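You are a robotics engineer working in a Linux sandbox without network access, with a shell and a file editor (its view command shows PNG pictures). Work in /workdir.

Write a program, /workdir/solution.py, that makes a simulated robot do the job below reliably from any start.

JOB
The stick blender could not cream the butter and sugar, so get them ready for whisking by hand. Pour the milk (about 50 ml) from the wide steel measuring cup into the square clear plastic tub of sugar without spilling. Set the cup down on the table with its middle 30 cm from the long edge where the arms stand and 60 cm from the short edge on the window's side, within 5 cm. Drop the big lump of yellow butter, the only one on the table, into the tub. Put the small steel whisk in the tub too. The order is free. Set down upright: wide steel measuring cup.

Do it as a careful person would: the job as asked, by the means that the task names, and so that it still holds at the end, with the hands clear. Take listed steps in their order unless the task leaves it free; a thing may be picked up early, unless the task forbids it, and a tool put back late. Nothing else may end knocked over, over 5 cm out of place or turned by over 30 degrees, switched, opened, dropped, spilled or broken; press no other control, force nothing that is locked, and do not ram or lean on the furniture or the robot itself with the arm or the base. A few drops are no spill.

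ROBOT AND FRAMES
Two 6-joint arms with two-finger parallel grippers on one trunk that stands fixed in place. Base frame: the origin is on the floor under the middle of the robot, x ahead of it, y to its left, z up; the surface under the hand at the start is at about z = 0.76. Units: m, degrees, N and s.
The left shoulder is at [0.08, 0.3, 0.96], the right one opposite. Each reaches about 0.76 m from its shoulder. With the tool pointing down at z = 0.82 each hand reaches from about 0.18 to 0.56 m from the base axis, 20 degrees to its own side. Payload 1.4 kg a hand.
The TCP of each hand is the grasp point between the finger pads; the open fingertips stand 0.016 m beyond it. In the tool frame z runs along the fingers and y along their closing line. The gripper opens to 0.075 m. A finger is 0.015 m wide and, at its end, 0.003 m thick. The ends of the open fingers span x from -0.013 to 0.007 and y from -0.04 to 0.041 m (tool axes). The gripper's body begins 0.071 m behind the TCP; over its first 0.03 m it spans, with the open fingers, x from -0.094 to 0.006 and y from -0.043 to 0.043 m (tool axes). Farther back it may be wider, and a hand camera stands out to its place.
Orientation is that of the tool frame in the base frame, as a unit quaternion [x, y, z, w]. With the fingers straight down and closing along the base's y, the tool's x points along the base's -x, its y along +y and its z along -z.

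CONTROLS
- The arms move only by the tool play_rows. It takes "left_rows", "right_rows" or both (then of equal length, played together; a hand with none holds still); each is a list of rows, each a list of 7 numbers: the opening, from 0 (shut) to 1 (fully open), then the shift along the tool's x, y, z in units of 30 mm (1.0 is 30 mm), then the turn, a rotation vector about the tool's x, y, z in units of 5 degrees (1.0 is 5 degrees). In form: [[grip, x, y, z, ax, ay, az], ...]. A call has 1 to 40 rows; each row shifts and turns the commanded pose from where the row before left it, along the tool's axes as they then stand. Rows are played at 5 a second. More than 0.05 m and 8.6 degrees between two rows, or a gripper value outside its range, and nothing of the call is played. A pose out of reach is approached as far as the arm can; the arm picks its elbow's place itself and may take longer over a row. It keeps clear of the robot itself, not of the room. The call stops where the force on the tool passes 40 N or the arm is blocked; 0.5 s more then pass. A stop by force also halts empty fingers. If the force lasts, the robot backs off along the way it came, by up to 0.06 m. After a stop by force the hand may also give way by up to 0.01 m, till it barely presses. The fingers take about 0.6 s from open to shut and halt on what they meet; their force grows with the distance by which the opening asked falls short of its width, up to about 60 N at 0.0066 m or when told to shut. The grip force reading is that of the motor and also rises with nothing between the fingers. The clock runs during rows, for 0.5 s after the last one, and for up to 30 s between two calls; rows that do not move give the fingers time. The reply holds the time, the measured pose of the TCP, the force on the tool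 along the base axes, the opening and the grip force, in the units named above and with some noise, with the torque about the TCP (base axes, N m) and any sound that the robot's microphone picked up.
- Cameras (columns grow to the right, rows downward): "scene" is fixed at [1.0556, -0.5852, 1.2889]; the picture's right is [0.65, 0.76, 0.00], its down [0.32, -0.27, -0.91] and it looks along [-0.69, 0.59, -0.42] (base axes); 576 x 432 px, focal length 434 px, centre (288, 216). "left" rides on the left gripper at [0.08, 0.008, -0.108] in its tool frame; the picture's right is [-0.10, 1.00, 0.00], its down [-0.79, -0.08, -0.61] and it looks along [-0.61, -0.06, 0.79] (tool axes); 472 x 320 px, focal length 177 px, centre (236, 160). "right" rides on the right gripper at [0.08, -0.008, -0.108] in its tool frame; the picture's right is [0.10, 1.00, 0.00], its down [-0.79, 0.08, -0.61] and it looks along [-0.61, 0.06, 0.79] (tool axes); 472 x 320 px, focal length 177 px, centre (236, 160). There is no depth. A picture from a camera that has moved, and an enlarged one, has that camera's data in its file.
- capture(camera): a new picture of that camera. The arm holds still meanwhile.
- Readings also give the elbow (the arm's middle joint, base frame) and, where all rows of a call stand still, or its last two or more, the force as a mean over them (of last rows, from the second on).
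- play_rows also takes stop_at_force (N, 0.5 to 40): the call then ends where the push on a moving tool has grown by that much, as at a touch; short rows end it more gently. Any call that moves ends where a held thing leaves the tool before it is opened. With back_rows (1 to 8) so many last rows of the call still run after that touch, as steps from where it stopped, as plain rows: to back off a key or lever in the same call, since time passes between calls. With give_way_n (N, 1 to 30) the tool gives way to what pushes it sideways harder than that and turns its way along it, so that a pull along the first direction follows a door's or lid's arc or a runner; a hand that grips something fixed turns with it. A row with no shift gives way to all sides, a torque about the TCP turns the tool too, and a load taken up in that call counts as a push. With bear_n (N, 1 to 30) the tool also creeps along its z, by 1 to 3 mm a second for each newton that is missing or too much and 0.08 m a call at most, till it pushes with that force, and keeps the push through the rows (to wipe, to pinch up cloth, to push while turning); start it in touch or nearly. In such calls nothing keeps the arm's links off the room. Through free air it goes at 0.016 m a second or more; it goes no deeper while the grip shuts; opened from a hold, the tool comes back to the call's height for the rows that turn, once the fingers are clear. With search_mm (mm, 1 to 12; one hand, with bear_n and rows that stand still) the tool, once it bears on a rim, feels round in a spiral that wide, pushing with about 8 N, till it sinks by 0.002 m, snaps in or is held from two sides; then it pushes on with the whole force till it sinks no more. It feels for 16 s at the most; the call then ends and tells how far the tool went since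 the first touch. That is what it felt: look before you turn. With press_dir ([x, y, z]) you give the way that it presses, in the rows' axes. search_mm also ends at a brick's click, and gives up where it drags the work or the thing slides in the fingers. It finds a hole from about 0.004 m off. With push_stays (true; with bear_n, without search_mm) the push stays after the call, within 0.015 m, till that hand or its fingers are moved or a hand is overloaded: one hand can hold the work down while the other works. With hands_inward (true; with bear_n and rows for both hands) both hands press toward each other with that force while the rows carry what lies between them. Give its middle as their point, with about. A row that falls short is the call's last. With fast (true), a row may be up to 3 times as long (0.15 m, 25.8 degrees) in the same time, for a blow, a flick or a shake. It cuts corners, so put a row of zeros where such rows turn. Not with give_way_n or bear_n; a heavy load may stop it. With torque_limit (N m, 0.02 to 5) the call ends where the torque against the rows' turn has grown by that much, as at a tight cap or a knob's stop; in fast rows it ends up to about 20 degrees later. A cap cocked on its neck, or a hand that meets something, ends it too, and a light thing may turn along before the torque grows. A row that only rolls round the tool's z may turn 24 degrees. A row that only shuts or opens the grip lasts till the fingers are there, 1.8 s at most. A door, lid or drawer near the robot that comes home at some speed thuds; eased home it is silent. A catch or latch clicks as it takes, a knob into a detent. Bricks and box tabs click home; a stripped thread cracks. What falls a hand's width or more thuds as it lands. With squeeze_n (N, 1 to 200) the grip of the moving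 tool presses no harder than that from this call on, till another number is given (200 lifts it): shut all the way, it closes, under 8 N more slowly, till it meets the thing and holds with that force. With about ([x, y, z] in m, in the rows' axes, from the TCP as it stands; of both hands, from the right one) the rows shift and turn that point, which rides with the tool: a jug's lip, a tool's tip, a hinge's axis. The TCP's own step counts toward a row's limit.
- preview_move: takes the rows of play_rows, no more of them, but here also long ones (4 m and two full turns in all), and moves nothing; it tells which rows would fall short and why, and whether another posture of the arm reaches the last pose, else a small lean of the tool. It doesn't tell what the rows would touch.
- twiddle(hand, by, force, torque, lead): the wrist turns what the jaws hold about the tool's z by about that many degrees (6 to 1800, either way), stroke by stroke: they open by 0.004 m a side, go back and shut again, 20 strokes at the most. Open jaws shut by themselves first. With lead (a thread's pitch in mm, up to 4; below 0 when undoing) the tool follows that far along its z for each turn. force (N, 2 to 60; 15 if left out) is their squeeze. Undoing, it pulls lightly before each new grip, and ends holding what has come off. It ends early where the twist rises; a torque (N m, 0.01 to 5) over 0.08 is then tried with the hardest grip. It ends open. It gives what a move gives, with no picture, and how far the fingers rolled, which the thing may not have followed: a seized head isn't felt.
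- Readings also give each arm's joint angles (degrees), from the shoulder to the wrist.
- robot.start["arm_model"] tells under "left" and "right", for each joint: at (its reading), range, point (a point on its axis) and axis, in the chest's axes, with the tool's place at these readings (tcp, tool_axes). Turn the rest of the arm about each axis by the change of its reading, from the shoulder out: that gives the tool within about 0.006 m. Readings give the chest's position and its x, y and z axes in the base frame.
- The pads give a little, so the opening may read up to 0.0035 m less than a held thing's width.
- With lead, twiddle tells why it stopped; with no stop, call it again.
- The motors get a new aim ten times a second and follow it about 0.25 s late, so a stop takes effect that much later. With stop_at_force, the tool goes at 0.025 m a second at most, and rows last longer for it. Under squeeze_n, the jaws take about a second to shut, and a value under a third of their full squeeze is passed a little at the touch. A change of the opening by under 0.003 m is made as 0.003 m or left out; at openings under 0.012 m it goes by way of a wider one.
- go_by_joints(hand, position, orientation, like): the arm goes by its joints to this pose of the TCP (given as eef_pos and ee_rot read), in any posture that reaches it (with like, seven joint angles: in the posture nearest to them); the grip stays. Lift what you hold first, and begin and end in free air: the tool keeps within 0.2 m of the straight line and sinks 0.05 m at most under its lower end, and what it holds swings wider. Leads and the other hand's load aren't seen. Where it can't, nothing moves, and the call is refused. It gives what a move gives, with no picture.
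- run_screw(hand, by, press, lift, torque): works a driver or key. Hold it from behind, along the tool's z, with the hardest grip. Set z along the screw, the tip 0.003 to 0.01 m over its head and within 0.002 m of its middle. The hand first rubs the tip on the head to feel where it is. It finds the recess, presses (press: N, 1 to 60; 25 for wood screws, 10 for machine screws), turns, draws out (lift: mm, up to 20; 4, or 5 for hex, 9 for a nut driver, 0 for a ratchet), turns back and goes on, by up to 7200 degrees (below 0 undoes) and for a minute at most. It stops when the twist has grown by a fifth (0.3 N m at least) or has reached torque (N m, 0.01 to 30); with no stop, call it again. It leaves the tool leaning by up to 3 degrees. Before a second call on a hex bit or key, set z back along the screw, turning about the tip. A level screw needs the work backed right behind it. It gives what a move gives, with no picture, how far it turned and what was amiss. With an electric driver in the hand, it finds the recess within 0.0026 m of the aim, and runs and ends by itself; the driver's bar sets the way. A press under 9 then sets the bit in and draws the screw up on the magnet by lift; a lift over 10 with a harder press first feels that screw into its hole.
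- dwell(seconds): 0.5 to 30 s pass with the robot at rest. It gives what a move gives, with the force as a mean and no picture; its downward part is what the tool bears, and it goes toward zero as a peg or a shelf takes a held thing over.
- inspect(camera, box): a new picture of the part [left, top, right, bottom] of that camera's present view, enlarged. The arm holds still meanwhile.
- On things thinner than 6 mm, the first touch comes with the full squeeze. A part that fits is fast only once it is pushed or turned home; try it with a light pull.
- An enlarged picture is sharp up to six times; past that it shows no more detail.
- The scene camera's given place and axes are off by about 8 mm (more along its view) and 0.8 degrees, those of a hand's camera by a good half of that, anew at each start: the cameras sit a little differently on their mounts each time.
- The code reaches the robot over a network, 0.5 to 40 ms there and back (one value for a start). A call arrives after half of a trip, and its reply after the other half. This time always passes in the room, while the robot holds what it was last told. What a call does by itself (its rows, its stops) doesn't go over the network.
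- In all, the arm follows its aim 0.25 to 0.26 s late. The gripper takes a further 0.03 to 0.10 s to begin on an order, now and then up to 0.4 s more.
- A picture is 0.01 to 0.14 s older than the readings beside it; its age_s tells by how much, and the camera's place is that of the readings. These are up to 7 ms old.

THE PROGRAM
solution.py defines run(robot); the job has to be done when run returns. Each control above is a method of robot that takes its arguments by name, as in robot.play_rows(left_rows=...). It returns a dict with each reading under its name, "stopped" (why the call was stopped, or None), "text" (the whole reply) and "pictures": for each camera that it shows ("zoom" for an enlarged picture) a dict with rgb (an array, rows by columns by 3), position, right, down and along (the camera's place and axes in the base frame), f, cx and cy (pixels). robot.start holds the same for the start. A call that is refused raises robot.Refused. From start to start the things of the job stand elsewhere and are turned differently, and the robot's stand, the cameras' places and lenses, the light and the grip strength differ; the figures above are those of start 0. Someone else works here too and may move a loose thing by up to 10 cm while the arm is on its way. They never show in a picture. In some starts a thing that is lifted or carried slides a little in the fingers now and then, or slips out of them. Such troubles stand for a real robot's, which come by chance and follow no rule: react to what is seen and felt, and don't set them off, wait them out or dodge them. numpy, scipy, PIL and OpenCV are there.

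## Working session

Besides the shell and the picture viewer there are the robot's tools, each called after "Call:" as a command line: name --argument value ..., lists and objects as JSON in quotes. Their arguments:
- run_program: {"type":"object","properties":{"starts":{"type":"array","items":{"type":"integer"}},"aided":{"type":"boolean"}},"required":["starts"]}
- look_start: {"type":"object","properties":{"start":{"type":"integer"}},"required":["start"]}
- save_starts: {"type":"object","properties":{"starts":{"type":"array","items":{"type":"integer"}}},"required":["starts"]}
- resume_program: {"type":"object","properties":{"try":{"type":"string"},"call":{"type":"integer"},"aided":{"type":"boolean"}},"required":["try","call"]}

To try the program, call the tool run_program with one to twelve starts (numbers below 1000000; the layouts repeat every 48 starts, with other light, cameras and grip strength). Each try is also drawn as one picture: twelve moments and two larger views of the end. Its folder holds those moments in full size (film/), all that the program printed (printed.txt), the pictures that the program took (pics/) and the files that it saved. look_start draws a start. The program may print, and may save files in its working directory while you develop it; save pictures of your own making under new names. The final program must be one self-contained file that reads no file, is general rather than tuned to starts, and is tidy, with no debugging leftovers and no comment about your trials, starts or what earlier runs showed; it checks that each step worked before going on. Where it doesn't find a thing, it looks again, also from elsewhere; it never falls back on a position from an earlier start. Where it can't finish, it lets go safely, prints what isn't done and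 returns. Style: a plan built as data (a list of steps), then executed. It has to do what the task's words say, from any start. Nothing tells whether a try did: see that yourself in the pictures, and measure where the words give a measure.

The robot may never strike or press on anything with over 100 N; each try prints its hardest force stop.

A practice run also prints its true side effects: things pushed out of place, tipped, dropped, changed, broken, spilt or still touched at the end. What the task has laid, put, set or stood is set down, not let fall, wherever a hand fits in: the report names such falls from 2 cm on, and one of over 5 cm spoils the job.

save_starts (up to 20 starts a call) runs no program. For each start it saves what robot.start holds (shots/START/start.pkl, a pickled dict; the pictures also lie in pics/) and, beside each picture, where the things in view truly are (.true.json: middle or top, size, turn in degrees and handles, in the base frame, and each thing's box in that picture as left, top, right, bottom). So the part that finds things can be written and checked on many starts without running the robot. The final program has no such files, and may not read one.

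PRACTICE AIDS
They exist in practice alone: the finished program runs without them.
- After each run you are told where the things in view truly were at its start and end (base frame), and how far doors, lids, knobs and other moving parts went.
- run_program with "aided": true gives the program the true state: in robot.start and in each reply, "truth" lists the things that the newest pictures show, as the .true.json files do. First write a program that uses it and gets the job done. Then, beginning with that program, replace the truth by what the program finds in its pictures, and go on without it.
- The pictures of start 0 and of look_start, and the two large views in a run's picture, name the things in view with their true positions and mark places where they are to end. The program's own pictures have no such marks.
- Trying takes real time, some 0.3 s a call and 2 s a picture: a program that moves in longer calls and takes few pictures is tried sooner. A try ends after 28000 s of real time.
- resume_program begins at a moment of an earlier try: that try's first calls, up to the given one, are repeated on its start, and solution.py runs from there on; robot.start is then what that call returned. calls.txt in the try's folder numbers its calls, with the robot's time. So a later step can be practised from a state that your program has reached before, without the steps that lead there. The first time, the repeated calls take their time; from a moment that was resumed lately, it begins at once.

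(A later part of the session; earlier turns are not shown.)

View /workdir/v/a.png

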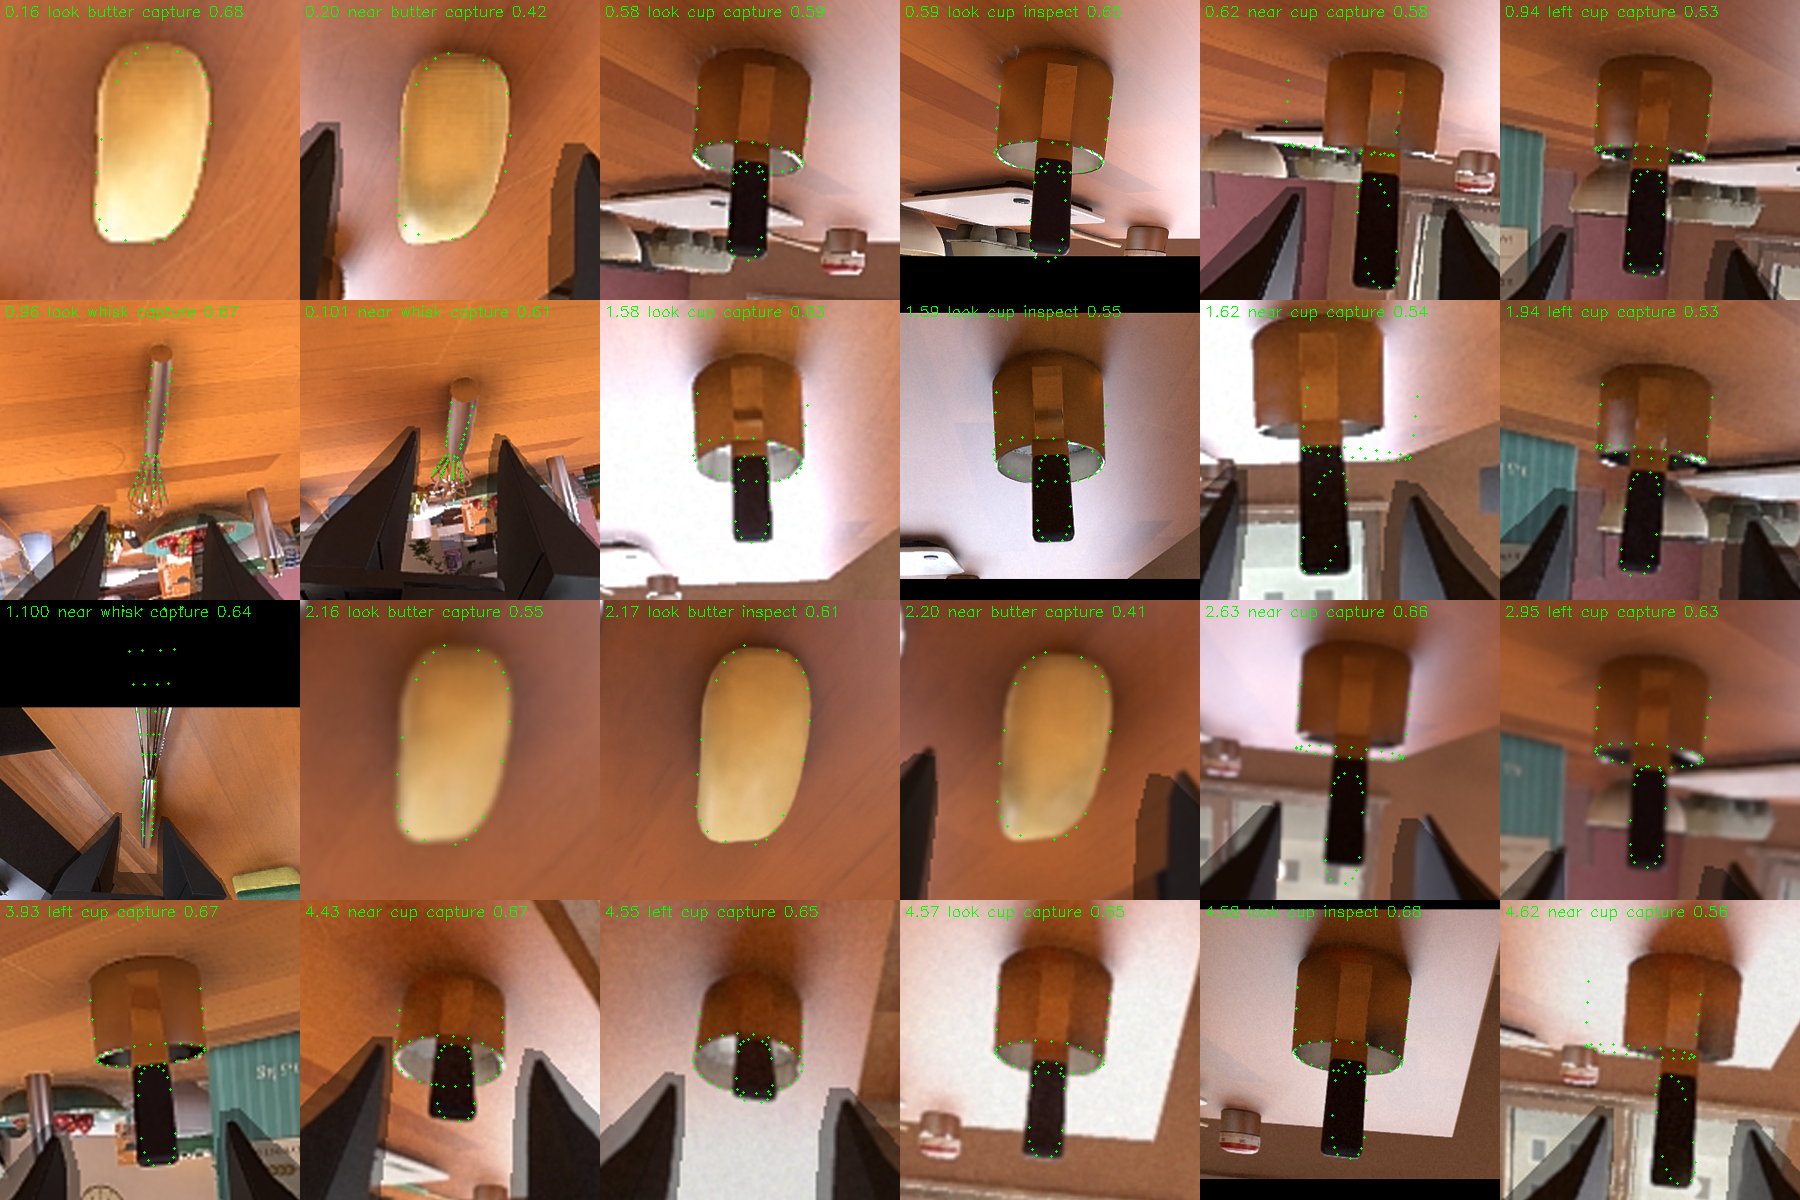

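```bash
cd /workdir && ls && wc -l src/*.py && cat src/a_geometry.py
```

```text
dev
pics
runs
shots
solution.py
src
start0
v
  195 src/a_geometry.py
  305 src/b_seeing.py
  287 src/c_planning.py
   74 src/d_motion.py
  861 total
"""Butter, milk and whisk into the tub of sugar; the measuring cup onto its place.

Lengths are in metres, angles in degrees, poses are 4x4 matrices in the base frame.
"""
from collections import namedtuple

import cv2
import numpy as np
from scipy import ndimage
from scipy.optimize import least_squares, minimize
from scipy.spatial.transform import Rotation

TABLE = 0.76
SIDES = ("left", "right")
OTHER = {"left": "right", "right": "left"}
OUTWARD = {"left": 1.0, "right": -1.0}


class Trouble(Exception):
    """A step did not work out."""


# ---------------------------------------------------------------- poses

def shift(x=0.0, y=0.0, z=0.0):
    offset = np.stack(np.broadcast_arrays(x, y, z), -1)
    pose = np.zeros(offset.shape[:-1] + (4, 4)) + np.eye(4)
    pose[..., :3, 3] = offset
    return pose


def turn(axis, degrees):
    angle = np.radians(degrees)
    i, j = {"x": (1, 2), "y": (2, 0), "z": (0, 1)}[axis]
    pose = np.zeros(np.shape(angle) + (4, 4)) + np.eye(4)
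    pose[..., i, i] = pose[..., j, j] = np.cos(angle)
    pose[..., j, i] = np.sin(angle)
    pose[..., i, j] = -np.sin(angle)
    return pose


def on_table(x, y, yaw=0.0):
    return shift(x, y, TABLE) @ turn("z", yaw)


def place_of(pose):
    return pose[..., :3, 3]


def yaw_of(pose):
    return np.degrees(np.arctan2(pose[..., 1, 0], pose[..., 0, 0]))


def apply(pose, points):
    """Points (k, 3) in the frames of poses (..., 4, 4), as base points (..., k, 3)."""
    return np.asarray(points) @ np.swapaxes(pose[..., :3, :3], -1, -2) + pose[..., None, :3, 3]


def inverse(pose):
    return np.linalg.inv(pose)


def wrap(degrees, period=360.0):
    return (degrees + period / 2) % period - period / 2


def gap(a, b):
    """The distance and the angle between two poses."""
    angle = Rotation.from_matrix(a[:3, :3].T @ b[:3, :3]).magnitude()
    return np.linalg.norm(place_of(a) - place_of(b)), np.degrees(angle)


def between(a, b, fractions):
    """Poses on the straight way from a to b."""
    fractions = np.asarray(fractions, float)[:, None]
    spin = Rotation.from_matrix(a[:3, :3].T @ b[:3, :3]).as_rotvec()
    poses = shift(*(place_of(a) + fractions * (place_of(b) - place_of(a))).T)
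    poses[:, :3, :3] = a[:3, :3] @ Rotation.from_rotvec(fractions * spin).as_matrix()
    return poses


def mesh(*axes):
    """All combinations of the values, one flat array for each axis."""
    return [a.ravel() for a in np.meshgrid(*[np.asarray(a, float) for a in axes], indexing="ij")]


def pointing(azimuth, lean):
    """A tool that leans from straight down toward an azimuth, with its camera trailing."""
    return turn("z", azimuth) @ turn("y", 180.0 - np.asarray(lean))


# ---------------------------------------------------------------- the arms

JOINT_LOW = np.array([-140.0, -88.0, -88.0, -88.0, -88.0, -118.0])
JOINT_HIGH = np.array([140.0, 118.0, 85.0, 88.0, 88.0, 118.0])
SHOULDER_OUT, UPPER_ARM, FOREARM, FOREARM_UP, WRIST, HAND, HAND_CRANK = (
    0.02, 0.264, 0.245, 0.06, 0.074, 0.1663, 0.044)
FULL_OPENING = 0.075
CAMERA_IN_TOOL = np.array([0.08, 0.0, -0.108])


def arm_base(side):
    return np.array([0.06, 0.3 * OUTWARD[side], 0.96])


def arm_frames(side, joints):
    """The frames of the elbow, the forearm's end, the wrist and the tool."""
    q = np.moveaxis(np.asarray(joints, float), -1, 0)
    elbow = (shift(*arm_base(side)) @ turn("z", q[0]) @ shift(x=SHOULDER_OUT)
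             @ turn("y", q[1]) @ shift(z=UPPER_ARM))
    forearm = elbow @ turn("y", q[2]) @ shift(FOREARM, 0, FOREARM_UP)
    wrist = forearm @ turn("y", q[3]) @ shift(x=WRIST)
    tool = wrist @ turn("z", q[4]) @ turn("x", q[5]) @ shift(HAND, 0, -HAND_CRANK) @ turn("y", 90)
    return elbow, forearm, wrist, tool


def joints_for(side, tool):
    """The joint angles for tool poses, and by how many degrees they keep off their limits."""
    x, y, z = (tool[..., :3, k] for k in range(3))
    wrist = place_of(tool) - HAND * z - HAND_CRANK * x - arm_base(side)
    swing = np.arctan2(wrist[..., 1], wrist[..., 0])
    c, s = np.cos(swing), np.sin(swing)
    pitch = np.arctan2(-z[..., 2], c * z[..., 0] + s * z[..., 1])
    pitch = np.where(pitch < -np.pi / 2, pitch + 2 * np.pi, pitch)
    sideways = np.arcsin(np.clip(c * z[..., 1] - s * z[..., 0], -1, 1))
    up = np.stack([c * np.sin(pitch), s * np.sin(pitch), np.cos(pitch)], -1)
    roll = np.arctan2((up * y).sum(-1), -(up * x).sum(-1))
    out = np.hypot(wrist[..., 0], wrist[..., 1]) - SHOULDER_OUT - WRIST * np.cos(pitch)
    height = wrist[..., 2] + WRIST * np.sin(pitch)
    reach, lower = np.hypot(out, height), np.hypot(FOREARM, FOREARM_UP)
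    bend = np.arccos(np.clip((reach**2 - UPPER_ARM**2 - lower**2) / (2 * UPPER_ARM * lower), -1, 1))
    shoulder = np.arctan2(out, height) - np.arctan2(lower * np.sin(bend), UPPER_ARM + lower * np.cos(bend))
    elbow = bend - np.arctan2(FOREARM, FOREARM_UP)
    joints = np.degrees(np.stack([swing, shoulder, elbow, pitch - shoulder - elbow, sideways, roll], -1))
    stretch = np.degrees(bend) - 22 - 1000 * np.maximum(0, reach - UPPER_ARM - lower)
    spare = np.minimum(joints - JOINT_LOW, JOINT_HIGH - joints)
    spare[..., 4] -= 12
    return joints, np.minimum(spare.min(-1), stretch)


def hand_balls(opening):
    """The hand as balls (x, y, z, radius) in the tool frame; the first four are the finger ends."""
    finger = [(-0.003, 0.002, 0.009, 0.007), (-0.006, 0.003, -0.005, 0.010), (-0.004, 0.006, -0.022, 0.010),
              (-0.024, 0.006, -0.016, 0.010), (-0.006, 0.011, -0.043, 0.015), (-0.034, 0.011, -0.038, 0.015),
              (-0.060, 0.011, -0.044, 0.015), (-0.087, 0.011, -0.056, 0.015)]
    balls = [(x, sign * (opening / 2 + y), z, r) for x, y, z, r in finger for sign in (1, -1)]
    balls += [(x, y, -0.073, 0.02) for x in (-0.01, -0.045, -0.082) for y in (-0.028, 0.028)]
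    balls += [(-0.044, 0, -0.11, 0.035), (-0.044, 0, -0.166, 0.04), (-0.085, 0, -0.1, 0.02),
              (0.087, 0, -0.117, 0.02), (0.02, 0, -0.12, 0.008), (0.05, 0, -0.12, 0.008)]
    return np.array(balls)


def arm_balls(side, joints, opening):
    """The centres (..., k, 3) and radii (k) of the balls that cover hand, wrist and forearm."""
    elbow, forearm, wrist, tool = arm_frames(side, joints)
    hand = hand_balls(opening)
    links = [place_of(wrist @ shift(z=0.055))]
    links += [place_of(forearm) + f * (place_of(elbow) - place_of(forearm)) for f in (0, 0.3, 0.6, 1)]
    centres = np.concatenate([apply(tool, hand[:, :3]), np.stack(links, -2)], -2)
    return centres, np.r_[hand[:, 3], 0.043, 0.05, 0.04, 0.04, 0.055]


# ---------------------------------------------------------------- the things
# Each has its origin on the table. The cup's x runs toward its handle, the whisk's
# toward its wires and the butter's along its broad faces.

CUP_RADIUS, CUP_HEIGHT = 0.029, 0.040
SLEEVE_FOOT, SLEEVE_TOP = np.array([0.040, 0, 0.053]), np.array([0.067, 0, 0.095])
TUB_HALF, TUB_FOOT_HALF, TUB_CORNER, TUB_HEIGHT, SUGAR_HEIGHT = 0.064, 0.048, 0.026, 0.142, 0.025
WHISK_END, WHISK_NECK, WHISK_BULB = (np.array(p) for p in (
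    [-0.111, 0, 0.008], [-0.017, 0, 0.015], [0.085, 0, 0.023]))


def ball_chain(a, b, first, last, count):
    return np.linspace(np.r_[a, first], np.r_[b, last], count)


BALLS = {
    "cup": np.vstack([[(0.014 * np.cos(a), 0.014 * np.sin(a), z, 0.016)
                       for a in np.arange(6) * np.pi / 3 for z in (0.013, 0.028)],
                      ball_chain(SLEEVE_FOOT, SLEEVE_TOP, 0.008, 0.008, 4)]),
    "butter": np.array([(-0.01, 0, 0.021, 0.023), (0.01, 0, 0.021, 0.023), (0, 0, 0.039, 0.021)]),
    "whisk": np.vstack([ball_chain(WHISK_END, WHISK_NECK, 0.008, 0.008, 6),
                        ball_chain(WHISK_NECK, WHISK_BULB, 0.005, 0.023, 6)[1:]]),
}


def tub_distance(tub, points):
    """From points to the tub's wall."""
    local = (points - place_of(tub)) @ tub[:3, :3]
    height = local[..., 2]
    half = np.interp(height, [0, TUB_HEIGHT - 0.015], [TUB_FOOT_HALF, TUB_HALF - 0.003])
    corner = np.abs(local[..., :2]) - (half - TUB_CORNER)[..., None]
    outside = np.linalg.norm(np.maximum(corner, 0), axis=-1) + np.minimum(corner.max(-1), 0) - TUB_CORNER
    return np.hypot(outside, np.maximum(0, height - TUB_HEIGHT)) - 0.003
```

```bash
cd /workdir && cat src/b_seeing.py
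```

```text
# ---------------------------------------------------------------- seeing
# A thing is found by laying its outline and colours over a picture at many poses.

Sighting = namedtuple("Sighting", "pose score distance look")
Part = namedtuple("Part", "cue weight points along", defaults=[None])


def blurred(image, sigma):
    return cv2.GaussianBlur(image, (0, 0), sigma)


def ramp(values, zero, one):
    return np.clip((values - zero) / (one - zero), 0, 1)


def unit(vectors):
    return vectors / (np.linalg.norm(vectors, axis=-1, keepdims=True) + 1e-9)


class View:
    """A picture with its camera; covers are point sets whose hulls block the view."""

    def __init__(self, picture, covers=()):
        self.rgb = picture["rgb"].astype(np.float32)
        self.eye = np.array(picture["position"], float)
        self.camera = shift(*self.eye)
        self.camera[:3, :3] = Rotation.from_matrix(np.array([picture[k] for k in ("right", "down", "along")]).T).as_matrix()
        self.focal, self.centre = picture["f"], np.array([picture["cx"], picture["cy"]]) - 0.5
        self.size = np.array(self.rgb.shape[1::-1])
        self.free = np.ones(self.rgb.shape[:2], np.float32)
        for points in covers:
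            pixels, depth = self.project(points)
            if depth.min() > 0.005:
                cv2.fillConvexPoly(self.free, cv2.convexHull(pixels.astype(np.int32)), 0)
        red, green, blue = np.moveaxis(blurred(self.rgb, 0.8) + 4, -1, 0)
        self.brightness = np.maximum(red, blue)
        self.warmth = (red - blue) / self.brightness
        self.hue = (green - blue) / np.maximum(red - blue, 1)
        self.cached = {}

    def project(self, points):
        local = (points - self.eye) @ self.camera[:3, :3]
        return self.centre + self.focal * local[..., :2] / np.maximum(local[..., 2:], 1e-3), local[..., 2]

    def sample(self, image, pixels):
        """An image's values at pixels (..., 2); zero outside."""
        flat = pixels.reshape(-1, 2).astype(np.float32)
        grid = np.resize(flat, (len(flat) // 1000 + 1, 1000, 2))
        values = cv2.remap(image, grid, None, cv2.INTER_LINEAR).reshape(-1, *image.shape[2:])
        return values[:len(flat)].reshape(pixels.shape[:-1] + image.shape[2:])

    def at(self, image, points):
        return self.sample(image, self.project(points)[0])

    def cue(self, name, level):
        """A map of one kind of evidence, at a coarseness of 2**level pixels."""
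        if (name, level) not in self.cached:
            self.cached[name, level] = self.compute(name, 2.0**level).astype(np.float32)
        return self.cached[name, level]

    def compute(self, name, scale):
        if name == "slopes":
            dy, dx = np.gradient(blurred(np.log(self.rgb + 20), 0.6 + 0.4 * scale), axis=(0, 1))
            tensor = np.stack([dy * dy - dx * dx, -2 * dx * dy, dx * dx + dy * dy], -1).mean(-2)
            return tensor * (0.6 + 0.4 * scale) ** 2
        if name in ("edge", "busy"):
            tensor = blurred(self.cue("slopes", int(scale > 2)), 0.6 * scale)
            energy = tensor[..., 2]
            grain = 4 * np.percentile(energy, 25) + 0.012**2
            if name == "busy":
                return energy / (energy + 3 * grain)
            return tensor[..., :2] / ((energy + blurred(energy, 2 * scale)) / 2 + grain)[..., None]
        if name == "sheen":
            blue = blurred(self.rgb[..., 2], 0.6)
            reach = min(60, int(0.032 * self.focal / max(self.eye[2] - TABLE, 0.15)))
            ground = cv2.medianBlur(blue.astype(np.uint8), 2 * reach + 1)
            return blurred(ramp(np.log((blue + 20) / (ground + 20.0)), 0.04, 0.3), 0.5 * scale)
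        hue, warmth, brightness = self.hue, self.warmth, self.brightness
        if name == "wood":
            likeness = ramp(hue, 0.0, 0.1) * ramp(hue, 0.6, 0.53) * ramp(warmth, 0.1, 0.22) * ramp(brightness, 55, 80)
        elif name == "yellow":
            likeness = ramp(hue, 0.53, 0.62) * ramp(hue, 1.2, 1.05) * ramp(warmth, 0.1, 0.2)
        elif name == "pale":
            likeness = ramp(np.abs(warmth), 0.42, 0.22) * ramp(brightness, 45, 75) * ramp(hue * np.maximum(warmth, 0.01), 0.3, 0.15)
        else:
            likeness = ramp(brightness, 110, 70) * ramp(warmth * brightness, 45, 20)
        return blurred(likeness, 0.5 * scale)


def ring(radius, height, count):
    """Points on a level circle, and its directions there."""
    x, y = np.moveaxis(turn("z", np.arange(count) * 360 / count)[:, :3, :2], -1, 0)
    return radius * x + [0, 0, height], y


def rounded_square(half, height, count):
    """Points on the tub's wall at a height, and its directions there."""
    angle = np.radians(np.arange(count) * 360 / count + 4)
    rays = np.stack([np.cos(angle), np.sin(angle), 0 * angle], -1)
    points = half * rays / (np.abs(rays) ** 5).sum(-1, keepdims=True) ** 0.2
    return points + [0, 0, height], np.cross([0, 0, 1], rays * np.abs(rays) ** 3)


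def flanks(eye, centres, along, offsets):
    """Points beside an axis as each eye (n, 3) sees it: (n, 2k, 3)."""
    sideways = unit(np.cross(along, centres - eye[:, None])) * np.reshape(offsets, (-1, 1))
    return np.concatenate([centres + sideways, centres - sideways], 1)


def silhouette(eye, middle, axes, count):
    """The outline of a rounded block as each eye sees it: offsets from its middle, and directions."""
    ray = unit(middle - eye)[:, None]
    inward = unit(ray @ np.linalg.inv(axes))
    first = unit(np.cross(inward, [0.01, 0.02, 1]))
    cos, sin = ring(1, 0, count)[0].T[:2, :, None]
    normal = cos * first + sin * np.cross(inward, first)
    offsets = normal / np.sqrt(np.abs(normal) + 1e-9) / (np.abs(normal) ** 1.5).sum(-1, keepdims=True) ** (1 / 3)
    return offsets @ axes, np.cross(normal @ np.linalg.inv(axes).T, ray)


def cup_parts(eye):
    up, across, handle = np.array([0, 0, 1.0]), np.array([0, 1.0, 0]), unit(SLEEVE_TOP - SLEEVE_FOOT)
    sleeve = np.linspace(SLEEVE_FOOT, SLEEVE_TOP, 7)[1:-1]
    block = np.array([0.0255 * handle, 0.0072 * across, 0.0038 * np.cross(handle, across)])
    outline, along = silhouette(eye, sleeve[2], block, 16)
    return [Part("edge", 0.9, *ring(CUP_RADIUS - 0.0003, CUP_HEIGHT, 24)),
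            Part("edge", 0.25, flanks(eye, np.outer([0.008, 0.018, 0.028], up), up, CUP_RADIUS), up),
            Part("edge", 0.6, sleeve[2] + outline, along),
            Part("dark", 0.8, sleeve),
            Part("dark", -0.5, flanks(eye, sleeve, handle, 0.014)),
            Part("pale", 0.6, ring(0.019, CUP_HEIGHT, 10)[0]),
            Part("pale", -0.4, ring(0.04, CUP_HEIGHT, 12)[0])]


def whisk_parts(eye):
    axis = unit(WHISK_BULB - WHISK_END)
    handle = np.linspace(WHISK_END, WHISK_NECK, 10)[1:-1]
    wires = np.linspace(WHISK_NECK, WHISK_BULB, 8)[1:]
    spread = np.linspace(0.004, 0.021, 8)[1:]
    fan = np.concatenate([flanks(eye, wires, axis, share * spread) for share in (0.9, 0.35)], 1)
    beside = np.concatenate([flanks(eye, handle[::2], axis, 0.019), flanks(eye, wires, axis, spread + 0.013)], 1)
    beyond = flanks(eye, np.array([WHISK_END - 0.012 * axis, WHISK_BULB + 0.04 * axis]), axis, 0.004)
    tip = flanks(eye, WHISK_BULB + np.outer([0.022, 0.016], axis), axis, [0.005, 0.013])
    return [Part("edge", 0.5, flanks(eye, handle, axis, 0.006), axis),
            Part("edge", 0.7, fan, fan - (WHISK_NECK - 0.02 * axis)),
            Part("sheen", 0.9, handle), Part("sheen", 0.9, fan), Part("sheen", 0.3, tip),
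            Part("sheen", -0.5, flanks(eye, handle, axis, 0.012)), Part("sheen", -0.8, beside), Part("sheen", -0.4, beyond),
            Part("busy", -0.3, beside), Part("wood", 0.6, beside)]


def butter_parts(eye, half=(0.027, 0.0165, 0.028)):
    middle = np.array([0, 0, half[2] - 0.001])
    outline, along = silhouette(eye, middle, np.diag(half), 20)
    return [Part("yellow", 1.4, middle + np.concatenate([0.8 * outline, 0.35 * outline[:, ::4]], 1)),
            Part("yellow", -1.0, middle + 1.25 * outline),
            Part("edge", 0.7, middle + outline, along),
            Part("busy", -0.5, middle + 0.35 * outline[:, ::4])]


def lying_butter_parts(eye):
    return butter_parts(eye, (0.028, 0.027, 0.017))


def tub_parts(eye):
    return [Part("edge", 0.5, *rounded_square(TUB_HALF, 0.130, 32)),
            Part("edge", 0.5, *rounded_square(0.0595, TUB_HEIGHT, 32)),
            Part("sheen", 1.2, rounded_square(0.0615, 0.136, 32)[0]),
            Part("pale", 0.6, np.concatenate([rounded_square(0.036, z, 12)[0] for z in (0.008, 0.022)])),
            Part("wood", 0.4, rounded_square(0.07, 0.0, 12)[0])]


# Parts, the period of the turn, a cue that shows at an anchor point, and the least score that counts.
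Look = namedtuple("Look", "parts period cue anchor least")
LOOKS = {
    "tub": Look(tub_parts, 90, "pale", (0, 0, 0.02), 0.6),
    "butter": Look(butter_parts, 180, "yellow", (0, 0, 0.027), 0.6),
    "lying butter": Look(lying_butter_parts, 90, "yellow", (0, 0, 0.017), 0.6),
    "cup": Look(cup_parts, 360, "pale", (0, 0, 0.04), 0.6),
    "whisk": Look(whisk_parts, 360, "sheen", (-0.03, 0, 0.014), 0.6),
}


def agreement(view, look, poses, tolerance):
    """How well a thing at each of the poses agrees with a picture, from 0 to about 1."""
    local = (inverse(view.camera) @ poses).astype(np.float32)
    eye = inverse(local)[:, :3, 3]
    depth = max(np.median(local[:, 2, 3]), 0.08)
    level = int(np.clip(np.round(np.log2(tolerance * view.focal / depth)), 0, 4))
    total = shown = whole = 0.0
    for part in look.parts(eye):
        points = apply(local, part.points.astype(np.float32))
        flat = points[..., :2] / np.maximum(points[..., 2:], 1e-3)
        pixels = view.centre + view.focal * flat
        seen, values = view.sample(view.free, pixels), view.sample(view.cue(part.cue, level), pixels)
        if part.along is not None:
            along = np.atleast_2d(part.along).astype(np.float32) @ np.swapaxes(local[:, :3, :3], 1, 2)
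            dx, dy = np.moveaxis(along[..., :2] - flat * along[..., 2:], -1, 0)
            values = (values[..., 0] * (dx * dx - dy * dy) + values[..., 1] * 2 * dx * dy) / (dx * dx + dy * dy + 1e-12)
        total = total + part.weight * (values * seen).mean(-1)
        shown, whole = shown + max(part.weight, 0) * seen.mean(-1), whole + max(part.weight, 0)
    return total / np.maximum(0.85 * shown + 0.15 * whole, 0.6 * whole)


def refine(view, look, pose, rng):
    """The best pose near a given one. It may slide along the line of sight, as the camera's aim is not exact."""
    ray = apply(pose, [look.anchor])[0] - view.eye
    slack = 0.006 + 0.035 * np.hypot(*ray[:2])
    axes = np.vstack([np.linalg.svd(ray[None])[2][1:], unit(ray)])
    mean, scatter = np.zeros(4), np.diag([0.005, 0.005, 0.04 * np.linalg.norm(ray), 5.0]) ** 2
    for tolerance in np.geomspace(0.005, 0.0012, 10):
        trials = np.vstack([mean, rng.multivariate_normal(mean, scatter, 160)])
        poses = shift(*(trials[:, :3] @ axes).T) @ pose @ turn("z", trials[:, 3])
        scores = agreement(view, look, poses, tolerance) - 0.01 * ((poses[:, 2, 3] - TABLE) / slack) ** 2
        best = np.argsort(-scores)[:16]
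        scatter = 0.4 * scatter + 0.6 * np.cov(trials[best].T)
        mean = trials[best[:6]].mean(0)
    return Sighting(poses[best[0]], scores[best[0]], np.linalg.norm(ray), look)


def search(view, look, around, radius, swing=180, count=4):
    """Fits of a thing within a radius and a swing of a pose, best first."""
    dx, dy = mesh(*[np.arange(-int(radius / 0.007), int(radius / 0.007) + 1) * 0.007] * 2)
    anchors = apply(around, [look.anchor])[0] + np.c_[dx, dy, 0 * dx][np.hypot(dx, dy) <= radius]
    if radius > 0.06:
        anchors = anchors[(view.at(view.cue(look.cue, 1) * view.free, anchors) > 0.3) & within_reach(anchors)]
    if not len(anchors):
        return []
    swing = min(swing, look.period / 2)
    k, yaw = mesh(np.arange(len(anchors)), yaw_of(around) + np.arange(-swing, swing + 1, 10))
    poses = shift(*anchors[k.astype(int)].T) @ turn("z", yaw) @ shift(*-np.array(look.anchor))
    scores = np.concatenate([agreement(view, look, some, 0.005) for some in np.array_split(poses, len(poses) // 3000 + 1)])
    rng, fits = np.random.default_rng(0), []
    while len(fits) < count and scores.max() > 0:
        best = poses[np.argmax(scores)]
        fits.append(refine(view, look, best, rng))
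        same = np.linalg.norm(place_of(poses) - place_of(best), axis=-1) < min(0.025, radius / 2)
        scores[same & (np.abs(wrap(yaw_of(poses) - yaw_of(best), look.period)) < look.period / 9)] = 0
    return sorted(fits, key=lambda fit: -fit.score)


def within_reach(points):
    return (points[..., 0] > 0.18) & (np.hypot(points[..., 0], np.abs(points[..., 1]) - 0.2) < 0.8) & (np.abs(points[..., 1]) < 0.58)


def gripper_covers(tool, width):
    """The outlines of a hand's fingers and body, as point sets."""
    def box(*sections):
        return np.array([(x, y, z) for xs, ys, z in sections for x in xs for y in ys])

    half = width / 2
    fingers = [box(((-0.012, 0.007), (s * (half - 0.002), s * (half + 0.004)), 0.018),
                   ((-0.094, 0.008), (s * half, s * (half + 0.028)), -0.06)) for s in (1, -1)]
    body = box(((-0.094, 0.008), (-0.05, 0.05), -0.055), ((-0.094, 0.008), (-0.05, 0.05), -0.1))
    return [apply(tool, points) for points in fingers + [body]]


def table_edge(view, inside, outward, span):
    """The point where the table ends, going outward from a point on it; None if no edge shows."""
    offsets, slants = np.arange(0, span, 0.002), np.radians(np.arange(-8, 8.1, 0.5))
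    lengths = np.linspace(-0.25, 0.25, 50)
    outward = np.array([*outward, 0.0])
    lines = lengths[:, None] * (np.cross([0, 0, 1], outward) + slants[:, None, None] * outward)
    points = np.array([*inside, TABLE]) + offsets[:, None, None, None] * outward + lines
    colour = blurred(np.log(view.rgb + 20), 0.7)
    sides = [points + sign * 0.004 * outward for sign in (1, -1)]
    step = np.linalg.norm(view.at(colour, sides[0]) - view.at(colour, sides[1]), axis=-1)
    seen = np.minimum(view.at(view.free, sides[0]), view.at(view.free, sides[1])) > 0.99
    ranked, count = np.sort(np.where(seen, step, 9), -1), seen.sum(-1)
    strength = np.take_along_axis(ranked, count[..., None] // 4, -1)[..., 0] * (count >= 25)
    profile = strength.max(-1)
    strong = np.flatnonzero(profile > max(0.13, 0.45 * profile.max()))
    if not len(strong):
        return None
    return np.array(inside) + offsets[strong[0] + np.argmax(profile[strong[0]:strong[0] + 5])] * outward[:2]


class Clutter:
    """Whatever else stands on the table: the space through which no picture shows bare wood."""
    CELL, CORNER, SHAPE = 0.01, np.array([0.2, -0.75, TABLE]), (75, 160, 45)

    def __init__(self, views, room):
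        cells = self.CORNER + self.CELL * np.moveaxis(np.indices(self.SHAPE), 0, -1)
        votes = 9.0 * (cells[..., 2] > TABLE + 0.27)
        for view in views:
            bare = (view.cue("wood", 0) > 0.7) & (view.warmth > 0.3) & (view.cue("sheen", 0) < 0.4)
            bare &= view.cue("slopes", 0)[..., 2] < 0.075**2
            reach = int(0.013 * view.focal)
            bare = cv2.erode(bare.astype(np.float32), np.ones((2 * reach + 1,) * 2))
            votes += view.at((bare - 0.25) * view.free, cells)
        self.height = np.argmax(votes > 0.1, -1) * self.CELL
        ground = cells[:, :, 2]
        self.height[(ground[..., 0] < room.edge + 0.02) | (room.distance(ground) < 0.05)] = 0
        if "tub" in room.things:
            self.height[np.linalg.norm(ground - place_of(room.things["tub"]), axis=-1) < 0.1] = 0
        self.height = ndimage.grey_opening(self.height, 2)
        solid = (cells[..., 2] - TABLE < self.height[..., None]) & (self.height[..., None] > 0.015)
        self.field = ndimage.distance_transform_edt(~solid).astype(np.float32) * self.CELL if solid.any() else None

    def distance(self, points):
        if self.field is None:
            return np.inf
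        index = np.clip(np.round((points - self.CORNER) / self.CELL).astype(int), 0, np.array(self.SHAPE) - 1)
        return self.field[index[..., 0], index[..., 1], index[..., 2]]
```

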